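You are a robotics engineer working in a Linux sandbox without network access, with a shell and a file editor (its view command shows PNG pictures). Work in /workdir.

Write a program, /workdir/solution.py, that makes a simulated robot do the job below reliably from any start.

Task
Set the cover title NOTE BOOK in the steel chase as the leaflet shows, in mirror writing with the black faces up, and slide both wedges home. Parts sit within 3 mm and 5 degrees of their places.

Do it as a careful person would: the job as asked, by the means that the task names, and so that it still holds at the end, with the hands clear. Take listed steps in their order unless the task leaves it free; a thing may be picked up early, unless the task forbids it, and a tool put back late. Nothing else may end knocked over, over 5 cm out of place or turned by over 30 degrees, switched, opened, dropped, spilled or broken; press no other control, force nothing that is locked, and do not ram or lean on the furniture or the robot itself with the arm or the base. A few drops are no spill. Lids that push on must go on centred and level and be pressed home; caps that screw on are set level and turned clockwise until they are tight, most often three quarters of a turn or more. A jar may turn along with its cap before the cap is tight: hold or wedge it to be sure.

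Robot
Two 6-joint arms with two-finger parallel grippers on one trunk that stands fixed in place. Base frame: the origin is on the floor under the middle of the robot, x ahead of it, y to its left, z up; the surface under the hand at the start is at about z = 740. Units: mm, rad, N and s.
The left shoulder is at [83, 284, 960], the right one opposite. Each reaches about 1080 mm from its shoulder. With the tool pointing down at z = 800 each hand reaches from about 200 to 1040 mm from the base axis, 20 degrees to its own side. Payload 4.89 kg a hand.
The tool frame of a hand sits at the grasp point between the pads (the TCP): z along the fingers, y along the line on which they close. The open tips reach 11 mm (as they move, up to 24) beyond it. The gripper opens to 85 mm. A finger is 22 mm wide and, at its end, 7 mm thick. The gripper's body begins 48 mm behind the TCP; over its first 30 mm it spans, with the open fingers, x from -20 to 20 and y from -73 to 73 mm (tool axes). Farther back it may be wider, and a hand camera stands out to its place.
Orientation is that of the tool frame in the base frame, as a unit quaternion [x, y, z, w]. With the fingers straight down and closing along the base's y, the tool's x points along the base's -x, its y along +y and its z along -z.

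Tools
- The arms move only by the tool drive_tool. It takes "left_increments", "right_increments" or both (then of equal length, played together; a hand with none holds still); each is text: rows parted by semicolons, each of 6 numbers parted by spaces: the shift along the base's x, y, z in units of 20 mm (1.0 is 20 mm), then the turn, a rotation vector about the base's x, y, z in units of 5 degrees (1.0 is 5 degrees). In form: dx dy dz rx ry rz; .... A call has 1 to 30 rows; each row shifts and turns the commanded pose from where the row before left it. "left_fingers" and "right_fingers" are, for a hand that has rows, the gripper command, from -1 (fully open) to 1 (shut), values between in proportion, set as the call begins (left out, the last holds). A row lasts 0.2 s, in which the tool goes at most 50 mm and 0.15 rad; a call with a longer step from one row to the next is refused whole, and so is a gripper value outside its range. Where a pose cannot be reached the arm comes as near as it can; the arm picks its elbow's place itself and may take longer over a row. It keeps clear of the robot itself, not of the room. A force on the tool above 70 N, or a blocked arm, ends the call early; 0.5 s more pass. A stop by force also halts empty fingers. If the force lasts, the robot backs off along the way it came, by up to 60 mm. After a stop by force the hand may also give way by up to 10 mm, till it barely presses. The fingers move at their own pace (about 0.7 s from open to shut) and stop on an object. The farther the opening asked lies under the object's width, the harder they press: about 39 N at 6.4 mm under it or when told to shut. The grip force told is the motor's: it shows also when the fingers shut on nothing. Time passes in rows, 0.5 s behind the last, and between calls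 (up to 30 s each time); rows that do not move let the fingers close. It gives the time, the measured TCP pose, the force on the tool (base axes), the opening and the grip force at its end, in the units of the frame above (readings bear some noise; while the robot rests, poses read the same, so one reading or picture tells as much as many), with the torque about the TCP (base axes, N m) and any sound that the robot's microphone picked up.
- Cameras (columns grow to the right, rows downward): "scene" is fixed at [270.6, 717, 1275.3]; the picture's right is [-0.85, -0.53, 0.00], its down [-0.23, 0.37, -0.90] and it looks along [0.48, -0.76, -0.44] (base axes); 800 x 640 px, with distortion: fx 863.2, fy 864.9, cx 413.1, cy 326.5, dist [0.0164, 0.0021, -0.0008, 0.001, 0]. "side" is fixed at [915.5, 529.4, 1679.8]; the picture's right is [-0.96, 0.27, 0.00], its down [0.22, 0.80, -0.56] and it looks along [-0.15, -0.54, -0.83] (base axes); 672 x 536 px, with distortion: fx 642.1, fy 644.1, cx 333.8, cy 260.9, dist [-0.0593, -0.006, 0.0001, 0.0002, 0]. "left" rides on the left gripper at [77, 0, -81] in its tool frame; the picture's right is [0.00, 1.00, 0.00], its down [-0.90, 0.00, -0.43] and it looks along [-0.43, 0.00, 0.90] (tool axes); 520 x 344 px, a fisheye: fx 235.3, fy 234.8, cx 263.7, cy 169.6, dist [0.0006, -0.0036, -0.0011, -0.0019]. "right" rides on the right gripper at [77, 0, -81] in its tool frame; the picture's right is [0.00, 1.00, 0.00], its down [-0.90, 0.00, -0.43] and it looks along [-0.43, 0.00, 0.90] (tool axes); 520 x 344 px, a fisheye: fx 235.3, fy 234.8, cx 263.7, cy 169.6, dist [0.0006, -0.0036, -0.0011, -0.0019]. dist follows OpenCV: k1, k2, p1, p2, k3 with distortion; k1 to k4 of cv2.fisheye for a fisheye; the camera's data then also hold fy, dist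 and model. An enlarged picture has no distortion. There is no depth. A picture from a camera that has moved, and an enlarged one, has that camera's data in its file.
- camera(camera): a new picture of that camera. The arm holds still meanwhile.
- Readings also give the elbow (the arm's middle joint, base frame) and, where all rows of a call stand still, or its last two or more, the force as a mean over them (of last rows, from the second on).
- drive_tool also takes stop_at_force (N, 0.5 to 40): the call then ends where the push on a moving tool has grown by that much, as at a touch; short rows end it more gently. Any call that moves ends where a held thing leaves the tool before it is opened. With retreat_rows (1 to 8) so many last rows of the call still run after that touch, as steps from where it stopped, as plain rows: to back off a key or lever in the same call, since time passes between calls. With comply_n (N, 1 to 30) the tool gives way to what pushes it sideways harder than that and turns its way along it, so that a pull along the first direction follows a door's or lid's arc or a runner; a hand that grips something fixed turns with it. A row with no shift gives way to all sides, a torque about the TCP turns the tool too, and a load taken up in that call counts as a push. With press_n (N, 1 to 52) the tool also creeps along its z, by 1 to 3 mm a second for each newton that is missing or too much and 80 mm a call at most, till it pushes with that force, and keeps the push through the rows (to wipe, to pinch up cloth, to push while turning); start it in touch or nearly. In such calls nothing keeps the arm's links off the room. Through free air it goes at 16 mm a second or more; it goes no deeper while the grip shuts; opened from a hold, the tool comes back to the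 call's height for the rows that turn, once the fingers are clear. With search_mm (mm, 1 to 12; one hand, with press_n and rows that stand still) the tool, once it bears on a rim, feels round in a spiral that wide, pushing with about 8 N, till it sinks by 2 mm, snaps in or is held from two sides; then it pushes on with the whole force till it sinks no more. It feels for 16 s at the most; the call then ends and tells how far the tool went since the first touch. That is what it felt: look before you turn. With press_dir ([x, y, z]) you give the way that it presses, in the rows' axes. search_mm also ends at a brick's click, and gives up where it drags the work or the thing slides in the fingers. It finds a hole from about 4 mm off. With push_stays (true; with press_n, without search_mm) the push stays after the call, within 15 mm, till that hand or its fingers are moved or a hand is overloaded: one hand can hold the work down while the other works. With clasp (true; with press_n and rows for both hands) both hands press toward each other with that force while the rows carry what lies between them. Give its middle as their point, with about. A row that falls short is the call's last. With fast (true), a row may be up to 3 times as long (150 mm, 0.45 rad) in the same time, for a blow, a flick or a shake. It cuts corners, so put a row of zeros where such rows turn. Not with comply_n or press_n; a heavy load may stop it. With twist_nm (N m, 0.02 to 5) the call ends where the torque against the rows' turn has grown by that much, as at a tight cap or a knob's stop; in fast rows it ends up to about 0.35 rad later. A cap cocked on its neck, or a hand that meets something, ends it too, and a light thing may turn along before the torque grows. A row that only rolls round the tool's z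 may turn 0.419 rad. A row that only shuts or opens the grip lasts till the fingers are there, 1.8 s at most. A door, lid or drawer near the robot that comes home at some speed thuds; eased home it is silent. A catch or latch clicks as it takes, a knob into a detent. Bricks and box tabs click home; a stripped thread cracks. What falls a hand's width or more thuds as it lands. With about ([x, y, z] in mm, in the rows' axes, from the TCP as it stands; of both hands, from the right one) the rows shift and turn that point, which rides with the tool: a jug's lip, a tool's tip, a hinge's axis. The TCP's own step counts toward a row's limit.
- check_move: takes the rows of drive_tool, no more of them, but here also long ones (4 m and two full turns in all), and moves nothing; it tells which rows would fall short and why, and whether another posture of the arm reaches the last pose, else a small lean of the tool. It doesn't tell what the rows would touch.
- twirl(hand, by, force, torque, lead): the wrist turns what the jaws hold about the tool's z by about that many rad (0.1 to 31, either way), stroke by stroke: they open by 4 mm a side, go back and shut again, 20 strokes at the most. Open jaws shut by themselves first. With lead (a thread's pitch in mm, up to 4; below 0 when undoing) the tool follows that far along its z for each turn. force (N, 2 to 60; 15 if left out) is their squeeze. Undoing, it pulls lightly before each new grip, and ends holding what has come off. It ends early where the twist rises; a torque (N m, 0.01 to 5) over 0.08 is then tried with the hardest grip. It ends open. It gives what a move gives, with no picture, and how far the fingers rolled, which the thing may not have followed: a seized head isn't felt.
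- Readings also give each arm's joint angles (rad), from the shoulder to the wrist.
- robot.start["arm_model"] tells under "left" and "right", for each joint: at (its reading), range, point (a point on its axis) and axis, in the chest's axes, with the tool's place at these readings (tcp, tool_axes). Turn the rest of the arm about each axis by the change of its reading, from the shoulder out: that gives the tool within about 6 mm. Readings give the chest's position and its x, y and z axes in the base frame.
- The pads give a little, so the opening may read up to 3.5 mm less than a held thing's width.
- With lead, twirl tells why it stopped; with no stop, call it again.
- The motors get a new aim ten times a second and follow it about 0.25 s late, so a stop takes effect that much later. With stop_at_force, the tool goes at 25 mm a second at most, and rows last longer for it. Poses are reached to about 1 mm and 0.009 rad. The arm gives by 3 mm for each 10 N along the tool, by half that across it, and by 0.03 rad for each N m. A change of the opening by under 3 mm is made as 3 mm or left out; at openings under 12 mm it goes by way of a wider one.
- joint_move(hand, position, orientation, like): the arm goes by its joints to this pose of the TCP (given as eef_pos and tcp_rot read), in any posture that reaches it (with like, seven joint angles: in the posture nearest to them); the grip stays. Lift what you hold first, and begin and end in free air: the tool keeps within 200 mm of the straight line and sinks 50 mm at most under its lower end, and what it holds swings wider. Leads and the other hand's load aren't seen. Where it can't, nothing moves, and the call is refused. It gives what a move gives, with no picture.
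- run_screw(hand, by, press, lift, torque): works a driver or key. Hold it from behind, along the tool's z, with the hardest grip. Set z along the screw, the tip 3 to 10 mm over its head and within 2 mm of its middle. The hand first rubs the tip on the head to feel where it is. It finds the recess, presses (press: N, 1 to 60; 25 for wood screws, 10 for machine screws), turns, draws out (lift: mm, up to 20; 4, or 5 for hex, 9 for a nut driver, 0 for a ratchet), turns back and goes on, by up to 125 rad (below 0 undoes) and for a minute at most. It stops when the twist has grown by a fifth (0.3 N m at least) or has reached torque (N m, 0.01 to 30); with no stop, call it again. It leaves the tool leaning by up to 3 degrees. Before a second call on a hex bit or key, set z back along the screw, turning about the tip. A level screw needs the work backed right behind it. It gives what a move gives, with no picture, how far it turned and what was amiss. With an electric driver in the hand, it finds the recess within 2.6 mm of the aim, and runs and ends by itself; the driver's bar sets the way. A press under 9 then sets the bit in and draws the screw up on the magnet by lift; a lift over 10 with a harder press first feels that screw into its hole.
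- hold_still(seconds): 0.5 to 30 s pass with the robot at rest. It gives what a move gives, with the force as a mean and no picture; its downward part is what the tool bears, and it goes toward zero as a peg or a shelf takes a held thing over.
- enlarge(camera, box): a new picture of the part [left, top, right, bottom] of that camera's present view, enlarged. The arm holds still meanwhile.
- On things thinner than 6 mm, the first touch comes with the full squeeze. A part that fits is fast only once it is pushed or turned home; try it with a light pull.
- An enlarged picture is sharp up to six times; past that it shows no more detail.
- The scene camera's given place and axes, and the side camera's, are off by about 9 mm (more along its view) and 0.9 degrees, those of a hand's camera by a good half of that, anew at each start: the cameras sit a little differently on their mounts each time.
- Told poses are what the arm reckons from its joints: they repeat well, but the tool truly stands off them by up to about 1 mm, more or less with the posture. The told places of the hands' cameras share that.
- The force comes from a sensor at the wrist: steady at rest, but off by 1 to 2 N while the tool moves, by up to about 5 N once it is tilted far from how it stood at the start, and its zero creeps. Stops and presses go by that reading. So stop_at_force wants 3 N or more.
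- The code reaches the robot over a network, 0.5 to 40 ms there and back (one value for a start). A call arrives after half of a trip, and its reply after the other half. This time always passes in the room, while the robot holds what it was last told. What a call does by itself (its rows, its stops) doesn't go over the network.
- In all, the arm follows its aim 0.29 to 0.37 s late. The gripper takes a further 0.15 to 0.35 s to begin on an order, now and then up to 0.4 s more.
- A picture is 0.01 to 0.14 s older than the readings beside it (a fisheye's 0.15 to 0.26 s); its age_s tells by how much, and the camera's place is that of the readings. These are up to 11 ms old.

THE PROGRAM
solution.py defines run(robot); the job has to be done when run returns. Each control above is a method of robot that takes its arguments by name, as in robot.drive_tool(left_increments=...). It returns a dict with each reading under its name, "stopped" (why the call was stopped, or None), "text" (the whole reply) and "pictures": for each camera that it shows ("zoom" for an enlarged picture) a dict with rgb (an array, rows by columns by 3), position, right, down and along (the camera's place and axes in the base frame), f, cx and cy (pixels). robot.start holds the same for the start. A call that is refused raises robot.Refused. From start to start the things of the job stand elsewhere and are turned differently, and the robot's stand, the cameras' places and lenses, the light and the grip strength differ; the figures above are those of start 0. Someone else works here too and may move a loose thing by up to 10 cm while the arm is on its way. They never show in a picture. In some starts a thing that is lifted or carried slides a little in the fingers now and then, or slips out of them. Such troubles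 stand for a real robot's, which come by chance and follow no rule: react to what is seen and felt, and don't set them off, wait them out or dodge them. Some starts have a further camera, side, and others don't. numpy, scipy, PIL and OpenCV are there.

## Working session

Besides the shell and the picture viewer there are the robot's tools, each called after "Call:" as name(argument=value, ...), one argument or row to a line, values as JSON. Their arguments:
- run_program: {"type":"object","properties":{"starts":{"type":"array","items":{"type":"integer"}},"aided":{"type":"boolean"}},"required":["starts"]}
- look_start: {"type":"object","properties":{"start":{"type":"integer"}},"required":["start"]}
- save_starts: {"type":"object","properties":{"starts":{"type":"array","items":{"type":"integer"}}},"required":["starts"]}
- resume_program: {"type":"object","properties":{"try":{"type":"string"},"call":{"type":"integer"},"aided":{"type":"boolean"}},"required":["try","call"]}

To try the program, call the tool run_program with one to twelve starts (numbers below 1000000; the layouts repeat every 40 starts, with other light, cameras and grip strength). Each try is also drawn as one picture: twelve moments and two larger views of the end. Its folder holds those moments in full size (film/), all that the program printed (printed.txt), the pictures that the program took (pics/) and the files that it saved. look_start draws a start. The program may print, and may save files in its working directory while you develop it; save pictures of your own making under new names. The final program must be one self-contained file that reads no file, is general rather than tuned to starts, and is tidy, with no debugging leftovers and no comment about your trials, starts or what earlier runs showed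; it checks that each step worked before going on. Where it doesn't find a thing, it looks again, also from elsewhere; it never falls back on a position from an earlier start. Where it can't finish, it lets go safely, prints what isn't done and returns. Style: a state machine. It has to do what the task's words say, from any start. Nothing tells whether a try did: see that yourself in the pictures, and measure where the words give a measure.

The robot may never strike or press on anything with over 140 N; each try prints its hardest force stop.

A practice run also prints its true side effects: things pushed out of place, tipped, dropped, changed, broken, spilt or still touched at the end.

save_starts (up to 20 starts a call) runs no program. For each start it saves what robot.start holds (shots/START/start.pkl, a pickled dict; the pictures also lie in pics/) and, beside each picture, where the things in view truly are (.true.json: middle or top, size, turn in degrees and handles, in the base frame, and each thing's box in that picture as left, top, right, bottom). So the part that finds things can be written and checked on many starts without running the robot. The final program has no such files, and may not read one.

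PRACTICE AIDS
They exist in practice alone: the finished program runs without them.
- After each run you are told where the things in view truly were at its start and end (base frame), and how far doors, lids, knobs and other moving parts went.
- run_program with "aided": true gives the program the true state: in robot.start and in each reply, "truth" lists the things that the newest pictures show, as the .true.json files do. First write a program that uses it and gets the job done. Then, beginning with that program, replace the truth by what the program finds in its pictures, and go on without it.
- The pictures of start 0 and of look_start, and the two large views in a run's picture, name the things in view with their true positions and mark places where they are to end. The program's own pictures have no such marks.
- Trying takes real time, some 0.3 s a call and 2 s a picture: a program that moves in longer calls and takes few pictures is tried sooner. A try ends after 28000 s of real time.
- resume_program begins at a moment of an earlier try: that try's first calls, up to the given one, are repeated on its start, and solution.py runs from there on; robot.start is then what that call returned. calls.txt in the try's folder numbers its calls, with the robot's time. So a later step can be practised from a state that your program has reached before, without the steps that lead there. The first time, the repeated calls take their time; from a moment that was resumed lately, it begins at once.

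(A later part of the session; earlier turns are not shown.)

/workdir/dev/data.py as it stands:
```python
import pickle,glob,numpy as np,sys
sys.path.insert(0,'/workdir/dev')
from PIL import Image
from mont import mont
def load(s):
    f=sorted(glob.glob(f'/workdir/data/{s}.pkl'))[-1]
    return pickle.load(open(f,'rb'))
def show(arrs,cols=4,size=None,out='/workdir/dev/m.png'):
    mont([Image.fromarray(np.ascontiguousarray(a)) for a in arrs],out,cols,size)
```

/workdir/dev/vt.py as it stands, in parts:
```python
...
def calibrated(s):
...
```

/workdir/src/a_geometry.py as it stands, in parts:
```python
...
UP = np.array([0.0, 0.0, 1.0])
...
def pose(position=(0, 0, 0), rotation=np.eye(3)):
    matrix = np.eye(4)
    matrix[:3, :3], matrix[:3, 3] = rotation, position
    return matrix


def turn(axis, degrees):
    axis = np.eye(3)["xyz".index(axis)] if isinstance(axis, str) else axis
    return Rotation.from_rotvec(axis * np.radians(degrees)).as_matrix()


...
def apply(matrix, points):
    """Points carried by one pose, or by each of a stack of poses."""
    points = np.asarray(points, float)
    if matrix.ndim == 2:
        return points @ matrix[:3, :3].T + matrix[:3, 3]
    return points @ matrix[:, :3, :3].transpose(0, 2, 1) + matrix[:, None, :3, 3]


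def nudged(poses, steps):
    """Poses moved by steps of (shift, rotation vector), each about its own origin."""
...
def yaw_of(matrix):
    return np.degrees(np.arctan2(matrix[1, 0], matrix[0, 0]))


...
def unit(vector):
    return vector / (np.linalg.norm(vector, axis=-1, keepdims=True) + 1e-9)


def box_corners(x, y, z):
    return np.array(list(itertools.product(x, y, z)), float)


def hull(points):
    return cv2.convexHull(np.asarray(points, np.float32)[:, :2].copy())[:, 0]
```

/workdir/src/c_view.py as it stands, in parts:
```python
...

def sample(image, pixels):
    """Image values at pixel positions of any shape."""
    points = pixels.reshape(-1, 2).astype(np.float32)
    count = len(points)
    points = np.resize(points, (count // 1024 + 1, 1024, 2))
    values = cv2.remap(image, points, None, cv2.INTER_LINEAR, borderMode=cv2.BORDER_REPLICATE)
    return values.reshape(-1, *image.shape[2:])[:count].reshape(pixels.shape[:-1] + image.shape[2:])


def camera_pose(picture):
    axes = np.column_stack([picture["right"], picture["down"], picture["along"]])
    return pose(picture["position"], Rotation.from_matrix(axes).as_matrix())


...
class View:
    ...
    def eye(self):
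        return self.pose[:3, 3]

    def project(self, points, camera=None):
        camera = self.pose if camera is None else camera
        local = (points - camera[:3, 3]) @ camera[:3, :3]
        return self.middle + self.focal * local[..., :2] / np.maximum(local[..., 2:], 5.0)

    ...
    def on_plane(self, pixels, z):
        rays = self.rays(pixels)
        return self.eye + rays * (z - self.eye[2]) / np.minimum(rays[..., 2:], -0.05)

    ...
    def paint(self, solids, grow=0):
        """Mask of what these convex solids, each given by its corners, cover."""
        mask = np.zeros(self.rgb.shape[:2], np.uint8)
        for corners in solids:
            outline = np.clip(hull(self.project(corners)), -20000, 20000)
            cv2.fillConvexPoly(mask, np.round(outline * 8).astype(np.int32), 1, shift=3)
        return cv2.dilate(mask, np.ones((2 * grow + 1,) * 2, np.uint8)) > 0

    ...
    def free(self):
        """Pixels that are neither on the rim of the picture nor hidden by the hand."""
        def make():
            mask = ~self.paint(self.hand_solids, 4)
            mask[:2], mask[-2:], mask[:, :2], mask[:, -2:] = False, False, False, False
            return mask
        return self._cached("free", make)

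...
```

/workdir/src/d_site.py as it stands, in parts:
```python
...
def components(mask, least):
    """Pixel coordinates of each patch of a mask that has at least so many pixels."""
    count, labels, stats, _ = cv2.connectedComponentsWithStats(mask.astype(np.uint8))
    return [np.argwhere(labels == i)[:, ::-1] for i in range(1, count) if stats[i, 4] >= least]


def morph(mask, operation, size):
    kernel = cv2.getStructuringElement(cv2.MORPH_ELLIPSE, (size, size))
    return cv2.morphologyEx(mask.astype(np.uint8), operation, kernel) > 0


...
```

View /workdir/dev/m.png

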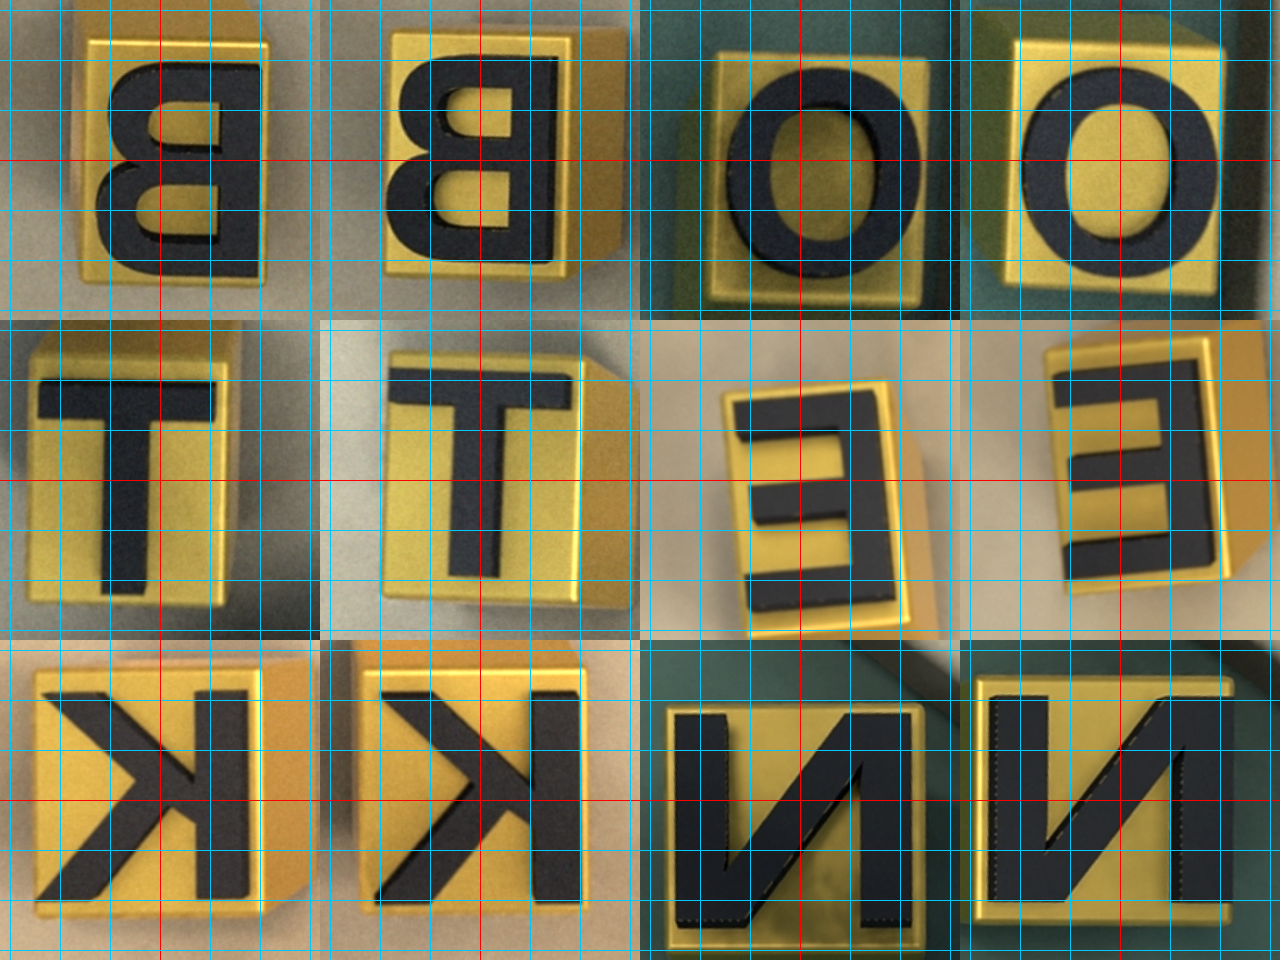

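```bash
cd /workdir; cat > src/b_parts.py <<'EOF'
# ---------------------------------------------------------------- the parts

CHASE_OUTSIDE, CHASE_INSIDE = np.array([202.0, 162.0]), np.array([170.0, 130.0])
RIM_SEEN = CHASE_OUTSIDE - 0.6       # its edges are rounded
WALL, FLOOR, BOARD = 12.0, 7.0, 12.0  # rim over floor, floor over board, board over table
RELIEF = 2.0                         # the black face stands this far proud of the brass

# The black faces as seen from above: half width, then strokes as (thickness, points).
RING = [(7.45 * np.cos(a), 8.7 * np.sin(a)) for a in np.linspace(0, 2 * np.pi, 33)]
GLYPHS = {
    "N": (11.8, [(5, [(-9.3, 12), (-9.3, -12)]), (5, [(9.3, 12), (9.3, -12)]), (5, [(-9.9, -12), (9.9, 12)])]),
    "O": (9.7, [(4, RING)]),
    "T": (8.9, [(3.6, [(-10, 8.5), (10, 8.5)]), (4.8, [(0, 9), (0, -12)])]),
    "E": (7.5, [(4.5, [(5.2, -12), (5.2, 12)]), (3.5, [(9, 8.6), (-9, 8.6)]), (3.5, [(9, 0.1), (-5, 0.1)]),
                (3.5, [(9, -8.6), (-9, -8.6)])]),
    "B": (8.1, [(4.3, [(5.9, -12), (5.9, 12)]),
                (3.8, [(6, 8.6), (-2, 8.6), (-4.3, 7.3), (-5, 5), (-4.3, 2.4), (-1.5, 0.3), (6, 0.3)]),
                (3.8, [(-2, 0.2), (-5.1, -1.8), (-5.9, -4.5), (-5.1, -7.2), (-2.5, -8.6), (6, -8.6)])]),
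    "K": (10.5, [(5, [(8, -12), (8, 12)]), (3.8, [(-9, 12), (5.6, -1)]), (4.4, [(-9, -12), (1.5, 1)])]),
    "rule": (50, [(2.4, [(-52, 0), (52, 0)])]),
}


class Kind:
    """A kind of part: an upright prism on a four-sided outline, about its own middle."""
    FACES = [(0, 1, 2, 3), (7, 6, 5, 4), (0, 4, 5, 1), (1, 5, 6, 2), (2, 6, 7, 3), (3, 7, 4, 0)]

    def __init__(self, name, material, outline, height, half_turns=""):
        self.name, self.material, self.height = name, material, height
        self.outline = np.array(outline, float)
        self.corners = np.array([(x, y, z) for z in (height / 2, -height / 2) for x, y in outline])
        self.size = np.ptp(self.corners, axis=0)
        self.symmetries = [np.eye(4)] + [pose(rotation=turn(axis, 180)) for axis in half_turns]
        self.faces = self.corners[np.array(self.FACES)]
        self.middles = self.faces.mean(axis=1)
        across = np.cross(self.faces[:, 2] - self.faces[:, 0], self.faces[:, 3] - self.faces[:, 1])
        self.normals, self.areas = unit(across), np.linalg.norm(across, axis=1) / 2
        sides = [{frozenset(e) for e in zip(f, f[1:] + f[:1])} for f in self.FACES]
        edges = sorted(set.union(*sides), key=sorted)
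        self.edges = np.array([sorted(e) for e in edges])
        self.edge_faces = np.array([[i for i, s in enumerate(sides) if e in s] for e in edges])
        s, t = (g.reshape(-1, 1, 1) for g in np.meshgrid(*[np.linspace(0.1, 0.9, 5)] * 2))
        a, b, c, d = self.faces.transpose(1, 0, 2)
        self.face_points = ((a + s * (b - a)) * (1 - t) + (d + s * (c - d)) * t).transpose(1, 0, 2)
        self.glyph = self._glyph(*GLYPHS[name]) if name in GLYPHS else None
        self.solid = self.corners + [0, 0, RELIEF] * (self.corners[:, 2:] > 0) * (name in GLYPHS)

    def _glyph(self, half_width, strokes):
        """Points of the printing face, and how black each is."""
        half = self.size[:2] / 2
        image = np.zeros(np.round(half[::-1] * 20).astype(int), np.float32)
        for thickness, points in strokes:
            line = np.round((np.array(points) + half) * 10).astype(np.int32)
            cv2.polylines(image, [line], False, 1.0, round(thickness * 10))
        y, x = np.indices(image.shape) / 10 - half[::-1, None, None]
        image *= (np.abs(x) < half_width) & (np.abs(y) < 10.3)
        columns, rows = (np.linspace(1.2 - h, h - 1.2, n) for h, n in zip(half, (15, 16)))
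        points = box_corners(columns, rows, [self.height / 2 + 0.7 * RELIEF])
        return points, sample(cv2.GaussianBlur(image, (0, 0), 4), (points[:, :2] + half) * 10)

    def resting(self, face):
        """A rotation that lays this face down."""
        return Rotation.align_vectors([-UP], [self.normals[face]])[0].as_matrix()

    def lowest(self, poses):
        return apply(poses, self.solid)[..., 2].min(axis=-1)

    def nearest_twin(self, place, wanted):
        """Of the poses that look the same as this one, the one turned most like the wanted one."""
        return max((place @ s for s in self.symmetries), key=lambda p: np.trace(p[:3, :3].T @ wanted[:3, :3]))


def rectangle(width, depth):
    return [(-width / 2, -depth / 2), (width / 2, -depth / 2), (width / 2, depth / 2), (-width / 2, depth / 2)]


def make_kinds():
    letters = {"N": 26, "O": 21.8, "T": 20, "E": 18, "B": 18.8, "K": 23.8}
    kinds = [Kind(name, "brass", rectangle(width, 25), 21, "z" * (name in "NO")) for name, width in letters.items()]
    kinds += [
        Kind("rule", "brass", rectangle(101, 8), 21, "z"),
        Kind("spacer", "lead", rectangle(17, 25), 19, "xyz"),
        Kind("bar", "beech", rectangle(133, 20), 18, "xyz"),
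        Kind("block", "beech", rectangle(30, 58), 18, "xyz"),
        Kind("long stick", "walnut", [(-66, -20.5), (66, 1.5), (66, 20.5), (-66, 20.5)], 18),
        Kind("short stick", "walnut", [(-10.5, -39), (-2.5, -39), (10.5, 39), (-10.5, 39)], 18),
        Kind("wedge", "orange", [(-15, -9.5), (15, -12), (15, 12), (-15, 9.5)], 22, "x"),
    ]
    return {kind.name: kind for kind in kinds}


KINDS = make_kinds()
EOF
python3 - <<'EOF'
s=open('src/c_view.py').read()
a=s.index('def sample'); b=s.index('def camera_pose')
fn=s[a:b]; s=s[:a]+s[b:]
open('src/c_view.py','w').write(s)
g=open('src/a_geometry.py').read()
open('src/a_geometry.py','w').write(g+'\n\n'+fn.rstrip()+'\n')
EOF
cat > src/e_recognise.py <<'EOF'
# ---------------------------------------------------------------- finding parts in views

PART_MATERIALS = ("brass", "lead", "beech", "walnut", "orange")
COMPASS = np.array([(np.cos(a), np.sin(a)) for a in np.arange(40) * np.pi / 20])


def own_share(view, material):
    """How surely a pixel belongs to a part of this material, whose sides may look like beech."""
    share = view.share(material)
    return share + view.share("beech") if material in ("brass", "walnut") else share


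def blobs(view, material, level, ignore=None):
    """The patches of a material as (outline in pixels, middle in the room, area in mm2, whole)."""
    scale = view.scale(view.on_plane(np.array([260.0, 260.0]), level))
    size = 2 * max(1, round(0.9 * scale)) + 1
    usable = view.free() if ignore is None else view.free() & ~ignore
    core = (view.share(material) > 0.5) & usable
    if material == "brass":
        rim = morph(core, cv2.MORPH_DILATE, 3 * size)
        core = morph(core | (rim & (view.share("black") > 0.5)), cv2.MORPH_CLOSE, size)
    core = morph(core, cv2.MORPH_OPEN, size)
    own = (own_share(view, material) > 0.5) & usable
    edge = ~morph(view.free(), cv2.MORPH_ERODE, 5)
    found = []
    for pixels in components(core, 50 * scale ** 2):
        patch = np.zeros(core.shape, bool)
        patch[pixels[:, 1], pixels[:, 0]] = True
        if (view.share(material)[patch] > 0.5).mean() < 0.25:
            continue
        outline = hull(np.argwhere(morph(patch, cv2.MORPH_DILATE, 2 * size + 1) & own)[:, ::-1])
        ground = view.on_plane(outline, level).astype(np.float32)
        moments = cv2.moments(ground[:, :2].copy())
        if moments["m00"] > 90:
            middle = np.array([moments["m10"], moments["m01"], level * moments["m00"]]) / moments["m00"]
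            found.append((outline, middle, moments["m00"], not edge[patch].any()))
    return found


def fit_outlines(kind, sightings, middle):
    """Poses, from every way to lie, at which the part's outlines are those sighted, and their misfits."""
    poses = np.array([pose(middle, turn("z", yaw) @ kind.resting(face))
                      for face in range(6) for yaw in range(0, 360, 40)])
    targets = []
    for view, outline in sightings:
        reach = outline @ COMPASS.T
        trusted = sample(morph(view.free(), cv2.MORPH_ERODE, 7).astype(np.float32), outline[reach.argmax(axis=0)])
        targets.append((view, reach.max(axis=0) + 0.5, (trusted > 0.9) / view.scale(middle)))

    def misses(places, shown):
        corners = apply(places, kind.corners)
        return np.concatenate([((view.project(corners) @ COMPASS.T + shown[..., None]).max(axis=1) - reach)
                               * weight - 0.3 * (weight > 0) for view, reach, weight in targets], axis=1)

    steps = np.diag([1, 1, 1] + [2 / kind.size.max()] * 3)
    for round_ in range(14):
        shown = np.zeros((len(poses), 8))
        if kind.material == "lead":  # its upright faces mirror the ground and do not show
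            facing_up = poses[:, 2, :3] @ kind.normals.T > 0.55
            shown -= 1e4 * (facing_up @ np.eye(8)[np.array(kind.FACES)].sum(axis=1) == 0)
        miss = misses(poses, shown)
        slopes = np.stack([(misses(nudged(poses, np.tile(0.05 * s, (len(poses), 1))), shown) - miss) / 0.05
                           for s in steps], axis=2)
        weighted = (slopes / np.maximum(np.abs(miss), 0.7)[..., None]).transpose(0, 2, 1)
        damping = np.diag([0.3] * 3 + [30 if round_ < 3 else 0.3] * 2 + [0.3])
        poses = nudged(poses, -np.linalg.solve(weighted @ slopes + damping, weighted @ miss[..., None])[..., 0] @ steps)
    return poses, np.minimum(np.abs(miss), 4).mean(axis=1)


class Evidence:
    """Rates poses of a kind of part by its edges, its material and its black face in the views."""

    def __init__(self, kind, views, middle, top_only=False, cover=()):
        self.kind, self.top_only, self.layers = kind, top_only, []
        for view in views:
            scale = view.scale(middle)
            visible = view.free() & ~view.paint(cover, 2)
            maps = np.dstack([own_share(view, kind.material), view.share("black"), visible]).astype(np.float32)
            levels = []
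            for width in (1.4, 0.45):
                blur = max(1.0, round(0.55 * width * scale, 1))
                colours = view.colours(blur) * np.float32([1, 1, 0.6])
                levels.append((max(width * scale, 1.2), colours, cv2.GaussianBlur(maps, (0, 0), blur)))
            self.layers.append((view, levels))

    def rate(self, poses, fine=True):
        """From about 0 (nothing there) to about 1 for each pose."""
        sums = np.sum([self._rate_view(view, *levels[fine], poses) for view, levels in self.layers], axis=0)
        edges, outline, faces, glyph = sums[::2] / (sums[1::2] + 1e-6)
        rating = 0.6 * edges + 0.4 * faces if self.top_only else 0.4 * edges + 0.3 * outline + 0.3 * faces
        if self.kind.glyph is None:
            return rating
        return 0.6 * rating + 0.4 * np.where(sums[7] > 0.25, glyph, 0.25)

    def facing(self, poses, view):
        """Per pose and face: the cosine of the angle at which the view meets it."""
        normals = self.kind.normals @ poses[:, :3, :3].transpose(0, 2, 1)
        return (unit(view.eye - apply(poses, self.kind.middles)) * normals).sum(axis=2), normals[..., 2]

    def _rate_view(self, view, width, colours, maps, poses):
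        kind = self.kind
        facing, upward = self.facing(poses, view)
        shown = facing > 0.03
        if self.top_only or kind.material == "lead":
            shown &= upward > 0.55
        corners = view.project(apply(poses, kind.corners))
        start, end = corners[:, kind.edges[:, 0]], corners[:, kind.edges[:, 1]]
        across = unit(end - start)[..., ::-1] * [1, -1]
        across *= np.sign(((start - corners.mean(axis=1, keepdims=True)) * across).sum(axis=2, keepdims=True))
        points = start[:, :, None] + np.linspace(0.1, 0.9, 6)[:, None] * (end - start)[:, :, None]
        outer, inner = points + width * across[:, :, None], points - width * across[:, :, None]
        contrast = np.linalg.norm(sample(colours, outer) - sample(colours, inner), axis=3)
        outer, inner = sample(maps, outer), sample(maps, inner)
        sides = shown[:, kind.edge_faces].sum(axis=2)[..., None]
        length = np.sqrt(np.linalg.norm(end - start, axis=2))[..., None] * (sides > 0)
        visible = np.minimum(outer[..., 2], inner[..., 2])
        edges = visible * np.minimum(1.3 * contrast / (contrast + 0.1), 1) + (1 - visible) * 0.4
        outline = visible * (inner[..., 0] - outer[..., 0]) + (1 - visible) * 0.4
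        on_faces = sample(maps, view.project(apply(poses, kind.face_points.reshape(-1, 3)))).reshape(-1, 6, 25, 3)
        own = on_faces[..., 0].copy()
        glyph, glyph_weight = np.zeros((2, len(poses)))
        if kind.glyph is not None:
            own[:, 0] += on_faces[:, 0, :, 1]
            seen = sample(maps, view.project(apply(poses, kind.glyph[0])))
            tone = (seen[..., 1] - seen[..., 0]) * seen[..., 2]
            tone -= tone.mean(axis=1, keepdims=True)
            wanted = unit(kind.glyph[1] - kind.glyph[1].mean())
            glyph = tone @ wanted / np.maximum(np.linalg.norm(tone, axis=1), 0.4 * np.sqrt(len(wanted)))
            glyph_weight = np.maximum(facing[:, 0], 0)
        own = (own * on_faces[..., 2] + (1 - on_faces[..., 2]) * 0.5).mean(axis=2)
        area = kind.areas * facing * shown
        return [(edges * length).mean(axis=2).sum(axis=1), length.sum(axis=(1, 2)),
                (outline * length * (sides == 1)).mean(axis=2).sum(axis=1), (length * (sides == 1)).sum(axis=(1, 2)),
                (own * area).sum(axis=1), area.sum(axis=1), glyph * glyph_weight, glyph_weight]

    def climb(self, place, shift, rise, tilt, yaw, first=120):
        """The best pose near this one, within about these mm and degrees, and its rating."""
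        random = np.random.default_rng(0)
        spread = np.array([shift, shift, rise, *np.radians([tilt, tilt, yaw])])
        settled = np.array([1.0, 1.0, 1.0, *[2.5 / self.kind.size.max()] * 3])
        for round_ in range(12):
            steps = random.uniform(-1, 1, (120 if round_ else first, 6)) * spread
            steps[0] = 0
            best = np.argsort(-self.rate(nudged(place, steps), fine=round_ > 3))
            place = nudged(place, steps[best[:12 if round_ else 1]].mean(axis=0))[0]
            spread = np.minimum(spread * 0.8, settled * 2) if round_ else np.minimum(spread, settled * 2)
        return place, float(self.rate(place[None])[0])


def laid_flat(kind, place, most=7.0):
    """The pose set level on the face that it nearly lies on; None if it leans more than this."""
    normals = kind.normals @ place[:3, :3].T
    normal = normals[normals[:, 2].argmin()]
    if -normal[2] < np.cos(np.radians(most)):
        return None
    return pose(place[:3, 3], Rotation.align_vectors([-UP], [normal])[0].as_matrix() @ place[:3, :3])


def recognise(material, sightings, levels):
    """The part that these outlines belong to, as (kind, pose, rating); levels: what it may lie on."""
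    views = [view for view, _ in sightings]
    middle = np.mean([view.on_plane(outline.mean(axis=0), levels[1] + 12) for view, outline in sightings], axis=0)
    fits = [(kind, *fit_outlines(kind, sightings, middle)) for kind in KINDS.values() if kind.material == material]
    least = min(misfit.min() for _, _, misfit in fits)

    def hovering(kind, poses):
        return 0.03 * np.minimum(np.abs(np.subtract.outer(kind.lowest(poses), levels)).min(axis=-1), 4)

    guesses = []
    for kind, poses, misfit in fits:
        poses = poses[misfit < least + 0.9]
        if len(poses):
            evidence = Evidence(kind, views, middle)
            ratings = evidence.rate(poses, fine=False) - hovering(kind, poses)
            guesses += [(r, evidence, p) for r, p in zip(ratings, poses)]
    tried, results = [], []
    for _, evidence, place in sorted(guesses, key=lambda g: -g[0]):
        kind = evidence.kind
        if len(tried) == 5 or any(k is kind and angle_between(kind.nearest_twin(place, p), p) < 12 for k, p in tried):
            continue
        tried.append((kind, place))
        place, rating = evidence.climb(place, 1.2, 1.2, 150 / kind.size.max(), 150 / kind.size.max())
        level = laid_flat(kind, place)
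        if level is not None:
            level, level_rating = evidence.climb(level, 0.8, 0.8, 0, 60 / kind.size.max())
            if level_rating > rating - 0.04:
                place, rating = level, level_rating
        results.append((kind, place, rating - hovering(kind, place)))
    return max(results, key=lambda r: r[2])
EOF
cat >> src/a_geometry.py <<'EOF'


def angle_between(first, second):
    cosine = (np.trace(first[:3, :3].T @ second[:3, :3]) - 1) / 2
    return np.degrees(np.arccos(np.clip(cosine, -1, 1)))
EOF
cd dev; cat >> vt.py <<'EOF'
def draw(v,kind,T,img=None,col=(255,0,0)):
    img=np.clip(v.rgb*1.3,0,255).astype(np.uint8) if img is None else img
    c=v.project(apply(T,kind.corners))
    for (i,j) in kind.edges:
        cv2.line(img,tuple(np.round(c[i]*8).astype(int)),tuple(np.round(c[j]*8).astype(int)),col if j<4 else (0,255,255),1,cv2.LINE_AA,3)
    return img
EOF
cat > t_rec.py <<'EOF'
from vt import *
ims=[]
for s in [int(a) for a in sys.argv[1:]]:
    d,cams,V,rim,site=calibrated(s)
    T={tuple(t['centre']):t for t in d['things']}
    C=[v for v in V if 'target' in v.p and v.p['tag']!='calib']
    for a,b in zip(C[::2],C[1::2]):
        t=T[tuple(a.p['target'])]; n=t['name']
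        m='brass' if 'brass' in n else 'lead' if 'lead' in n else 'beech' if 'beech' in n else 'walnut'
        t0=time.time()
        S=[]
        for v in(a,b):
            B=blobs(v,m,764)
            S.append((v,min(B,key=lambda x:np.linalg.norm(x[1][:2]-t['centre'][:2]))[0]))
        k,P,r=recognise(m,S,np.array([740,752,759.]))
        c=apply(P,[0,0,1.0*(k.glyph is not None)])
        tilt=np.degrees(np.arccos(P[2,2]))
        print(s,a.p['cam'][0],'%-20s'%n,'%-11s'%k.name,'r %.2f'%r,'d',(c-t['centre']).round(1),'yaw %.0f/%.0f'%(yaw_of(P),t['yaw']),'tilt %.0f/%d'%(tilt,t['tilt']),'low %.1f'%k.lowest(P),'%.1fs'%(time.time()-t0))
        if t['tilt']>0: ims.append(draw(a,k,P)[100:420,100:420])
show(ims,6,260)
EOF
python3 t_rec.py 0 25 27 29 34 13
```

```text
0 l long beech bar       bar         r 0.56 d [  5.6 -12.7  -7.7] yaw 64/-126 tilt 165/12 low 739.2 0.3s
0 l brass letter e       B           r 0.59 d [-2.3  0.   2.3] yaw -31/-64 tilt 180/90 low 739.8 1.2s
0 l lead spacer          spacer      r 0.66 d [ 0.3 -0.3  3.4] yaw 89/-90 tilt 0/0 low 754.9 0.4s
0 l brass letter b       B           r 0.84 d [-1.4  0.5  5. ] yaw 116/117 tilt nan/0 low 757.5 1.2s
0 r short beech block    block       r 0.82 d [-0.1 -0.6  0.5] yaw -67/113 tilt 162/19 low 740.7 0.3s
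0 r short tapered stick  short stick r 0.66 d [-0.1 -1.4 -1.2] yaw -60/-60 tilt 11/10 low 737.6 0.4s
0 r brass line rule      rule        r 0.55 d [ 0.5 -0.3  0.6] yaw 90/-90 tilt 0/0 low 753.1 0.7s
25 l brass letter b       B           r 0.90 d [-0.6  0.2 -0.1] yaw 179/179 tilt 0/0 low 752.4 1.0s
25 r lead spacer          spacer      r 0.84 d [ 1.  -0.6 -1.3] yaw -24/71 tilt 90/90 low 738.2 0.3s
25 r brass letter o       O           r 0.74 d [ 2.1 -1.2 -0.1] yaw -2/1 tilt 0/0 low 740.4 1.1s
25 r short beech block    block       r 0.75 d [-1.  -2.7  1.7] yaw 128/-51 tilt 20/18 low 740.6 0.4s
25 r brass letter t       T           r 0.65 d [ 2.4 -0.9  0.6] yaw 155/156 tilt 4/0 low 752.4 1.1s
25 r long tapered stick   long stick  r 0.61 d [-0.  -2.9  0.5] yaw 156/158 tilt 0/0 low 752.5 0.4s
25 r short tapered stick  short stick r 0.67 d [-5.  -0.6 -1.2] yaw 167/-1 tilt 171/0 low 750.2 0.4s
25 r brass line rule      rule        r 0.54 d [-1.3 -1.1 -0.1] yaw -107/75 tilt 90/90 low 739.9 0.7s
25 r long beech bar       bar         r 0.67 d [-0.  -1.5  0. ] yaw -86/96 tilt nan/0 low 752.0 0.4s
27 l brass letter e       E           r 0.75 d [ 0.3  0.1 -5.1] yaw -159/-164 tilt 0/0 low 747.4 1.0s
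27 r brass letter o       B           r 0.59 d [ 0.8 -0.  -2.6] yaw 148/169 tilt 90/90 low 739.0 0.9s
27 r brass letter b       B           r 0.68 d [ 1.6 -0.6 -1.6] yaw 98/98 tilt 0/0 low 750.9 1.1s
27 r brass letter k       K           r 0.82 d [-0.4 -1.2  2.2] yaw 116/115 tilt 0/0 low 754.7 1.1s
27 r short beech block    block       r 0.77 d [ 1.  -0.3 -1.5] yaw -2/-4 tilt 90/90 low 738.5 0.2s
27 r long tapered stick   long stick  r 0.67 d [ 0.4 -1.  -0.7] yaw -90/-90 tilt 0/0 low 751.3 0.4s
27 r short tapered stick  short stick r 0.67 d [ 2.1 -5.7 -0.4] yaw -55/134 tilt 160/22 low 739.2 0.3s
29 l brass letter k       K           r 0.87 d [2.3 3.4 0.3] yaw 85/82 tilt 0/0 low 752.8 0.9s
29 r brass letter t       T           r 0.72 d [ 0.4  0.7 -5.2] yaw 162/162 tilt 0/0 low 747.3 0.9s
29 r lead spacer          spacer      r 0.71 d [-0.2  0.  -3. ] yaw 94/-86 tilt 0/0 low 748.5 0.3s
29 r lead spacer          spacer      r 0.75 d [-0.2  0.3  1.1] yaw -5/-5 tilt 0/0 low 752.6 0.3s
29 r brass letter n       N           r 0.76 d [-0.6  0.  -2.3] yaw 126/-53 tilt 0/0 low 738.2 0.8s
29 r short tapered stick  short stick r 0.73 d [ 0.5 -0.9  1.4] yaw -15/-79 tilt 101/90 low 737.3 0.4s
29 r short beech block    block       r 0.64 d [ 0.8 -0.7 -4.3] yaw -152/-153 tilt 152/29 low 734.6 0.4s
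29 r long beech bar       bar         r 0.77 d [ 1.6  1.5 -0.2] yaw -171/-171 tilt 180/0 low 751.8 0.4s
29 r long tapered stick   long stick  r 0.71 d [-0.1 -0.1 -1.3] yaw -159/-159 tilt 0/0 low 750.7 0.3s
34 l brass letter o       O           r 0.84 d [ 0.3  0.8 -2.3] yaw 124/124 tilt 0/0 low 750.2 1.0s
34 l brass letter b       B           r 0.72 d [-1.9  1.1  1.8] yaw -14/-15 tilt 0/0 low 754.3 1.2s
34 l brass letter e       E           r 0.88 d [-0.   0.4 -1.6] yaw 109/108 tilt 0/0 low 750.9 1.1s
34 r lead spacer          spacer      r 0.87 d [0.2 0.1 1.4] yaw 114/114 tilt 90/90 low 741.9 0.4s
34 r short tapered stick  short stick r 0.77 d [ 1.7  0.6 -2.5] yaw 163/94 tilt 97/90 low 734.8 0.4s
34 r long tapered stick   long stick  r 0.68 d [ 0.2  0.1 -1. ] yaw -90/-90 tilt 0/0 low 751.0 0.5s
34 r short beech block    block       r 0.73 d [0.2 0.1 1.1] yaw 35/-145 tilt 0/0 low 753.1 0.3s
34 r long beech bar       bar         r 0.72 d [0.3 0.2 1.6] yaw 16/-164 tilt 180/0 low 753.6 0.4s
34 r brass line rule      rule        r 0.63 d [0.7 0.2 4.2] yaw -29/151 tilt 0/0 low 756.7 0.8s
13 l brass letter e       E           r 0.61 d [ 0.4 -0.6 -2.4] yaw 78/-102 tilt 90/90 low 738.1 1.1s
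13 r brass letter o       O           r 0.70 d [ 0.6 -0.2 -4.2] yaw 163/163 tilt nan/0 low 748.3 1.1s
13 r lead spacer          spacer      r 0.67 d [ 0.7 -1.7 -3.4] yaw -49/131 tilt 180/0 low 748.1 0.3s
13 r brass letter n       N           r 0.65 d [-0.  -1.4  1. ] yaw -9/172 tilt 41/36 low 740.5 0.8s
13 r brass letter o       O           r 0.69 d [ 0.9 -1.7 -5.1] yaw 57/-123 tilt nan/0 low 735.4 1.0s
13 r short beech block    block       r 0.71 d [-0.6 -1.7  2.4] yaw -77/104 tilt 162/16 low 741.0 0.3s
13 r long beech bar       bar         r 0.74 d [-1.2 -0.4 -0.2] yaw -175/6 tilt 9/10 low 740.2 0.5s/workdir/dev/t_rec.py:17: RuntimeWarning: invalid value encountered in arccos
  tilt=np.degrees(np.arccos(P[2,2]))
```

```bash
cd /workdir; ls -la . src dev data; wc -l src/*.py dev/*.py
```

```text
.:
total 48
drwxr-xr-x  9 agent agent 4096 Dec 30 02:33 .
drwxr-xr-x 22 root  root  4096 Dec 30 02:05 ..
drwxr-xr-x  2 agent agent 4096 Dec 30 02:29 data
drwxr-xr-x  2 agent agent 4096 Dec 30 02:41 dev
drwxr-xr-x  2 agent agent 4096 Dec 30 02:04 pics
drwxr-xr-x 13 agent agent 4096 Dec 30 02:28 runs
drwxr-xr-x 42 agent agent 4096 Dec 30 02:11 shots
-rw-r--r--  1 agent agent 4339 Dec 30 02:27 solution.py
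drwxr-xr-x  2 agent agent 4096 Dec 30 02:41 src
drwxr-xr-x  3 agent agent 4096 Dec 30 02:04 start0

data:
total 152660
drwxr-xr-x 2 agent agent     4096 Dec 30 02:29 .
drwxr-xr-x 9 agent agent     4096 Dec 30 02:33 ..
-rw-r--r-- 1 agent agent 24423354 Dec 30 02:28 0.pkl
-rw-r--r-- 1 agent agent 24423395 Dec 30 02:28 13.pkl
-rw-r--r-- 1 agent agent 27679947 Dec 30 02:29 25.pkl
-rw-r--r-- 1 agent agent 24423375 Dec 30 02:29 27.pkl
-rw-r--r-- 1 agent agent 27679947 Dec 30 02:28 29.pkl
-rw-r--r-- 1 agent agent 27679959 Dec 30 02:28 34.pkl

dev:
total 12288
drwxr-xr-x 2 agent agent    4096 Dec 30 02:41 .
drwxr-xr-x 9 agent agent    4096 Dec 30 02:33 ..
-rw-r--r-- 1 agent agent    1871 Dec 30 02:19 base.py
-rw-r--r-- 1 agent agent    1970 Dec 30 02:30 chroma.py
-rw-r--r-- 1 agent agent    2468 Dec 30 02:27 collect.py
-rw-r--r-- 1 agent agent     356 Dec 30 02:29 data.py
-rw-r--r-- 1 agent agent    1750 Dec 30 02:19 exp1.py
-rw-r--r-- 1 agent agent 1457359 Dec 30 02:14 leaf.png
-rw-r--r-- 1 agent agent 1765014 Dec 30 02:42 m.png
-rw-r--r-- 1 agent agent 3721203 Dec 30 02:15 m1.png
-rw-r--r-- 1 agent agent 5582072 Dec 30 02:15 m2.png
-rw-r--r-- 1 agent agent     717 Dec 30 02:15 mont.py
-rw-r--r-- 1 agent agent    1101 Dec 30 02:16 rect.py
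-rw-r--r-- 1 agent agent     733 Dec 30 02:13 summ.py
-rw-r--r-- 1 agent agent    1022 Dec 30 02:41 t_rec.py
-rw-r--r-- 1 agent agent    1173 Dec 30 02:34 t_site.py
-rw-r--r-- 1 agent agent    1864 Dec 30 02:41 vt.py

src:
total 48
drwxr-xr-x 2 agent agent  4096 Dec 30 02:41 .
drwxr-xr-x 9 agent agent  4096 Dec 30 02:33 ..
-rw-r--r-- 1 agent agent  2817 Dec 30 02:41 a_geometry.py
-rw-r--r-- 1 agent agent  5294 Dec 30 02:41 b_parts.py
-rw-r--r-- 1 agent agent  5185 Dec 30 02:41 c_view.py
-rw-r--r-- 1 agent agent  6724 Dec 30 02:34 d_site.py
-rw-r--r-- 1 agent agent 10735 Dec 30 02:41 e_recognise.py
   91 src/a_geometry.py
   92 src/b_parts.py
  126 src/c_view.py
  139 src/d_site.py
  189 src/e_recognise.py
   35 dev/base.py
   36 dev/chroma.py
   50 dev/collect.py
    9 dev/data.py
   40 dev/exp1.py
   14 dev/mont.py
   23 dev/rect.py
   11 dev/summ.py
   20 dev/t_rec.py
   24 dev/t_site.py
   37 dev/vt.py
  936 total
```

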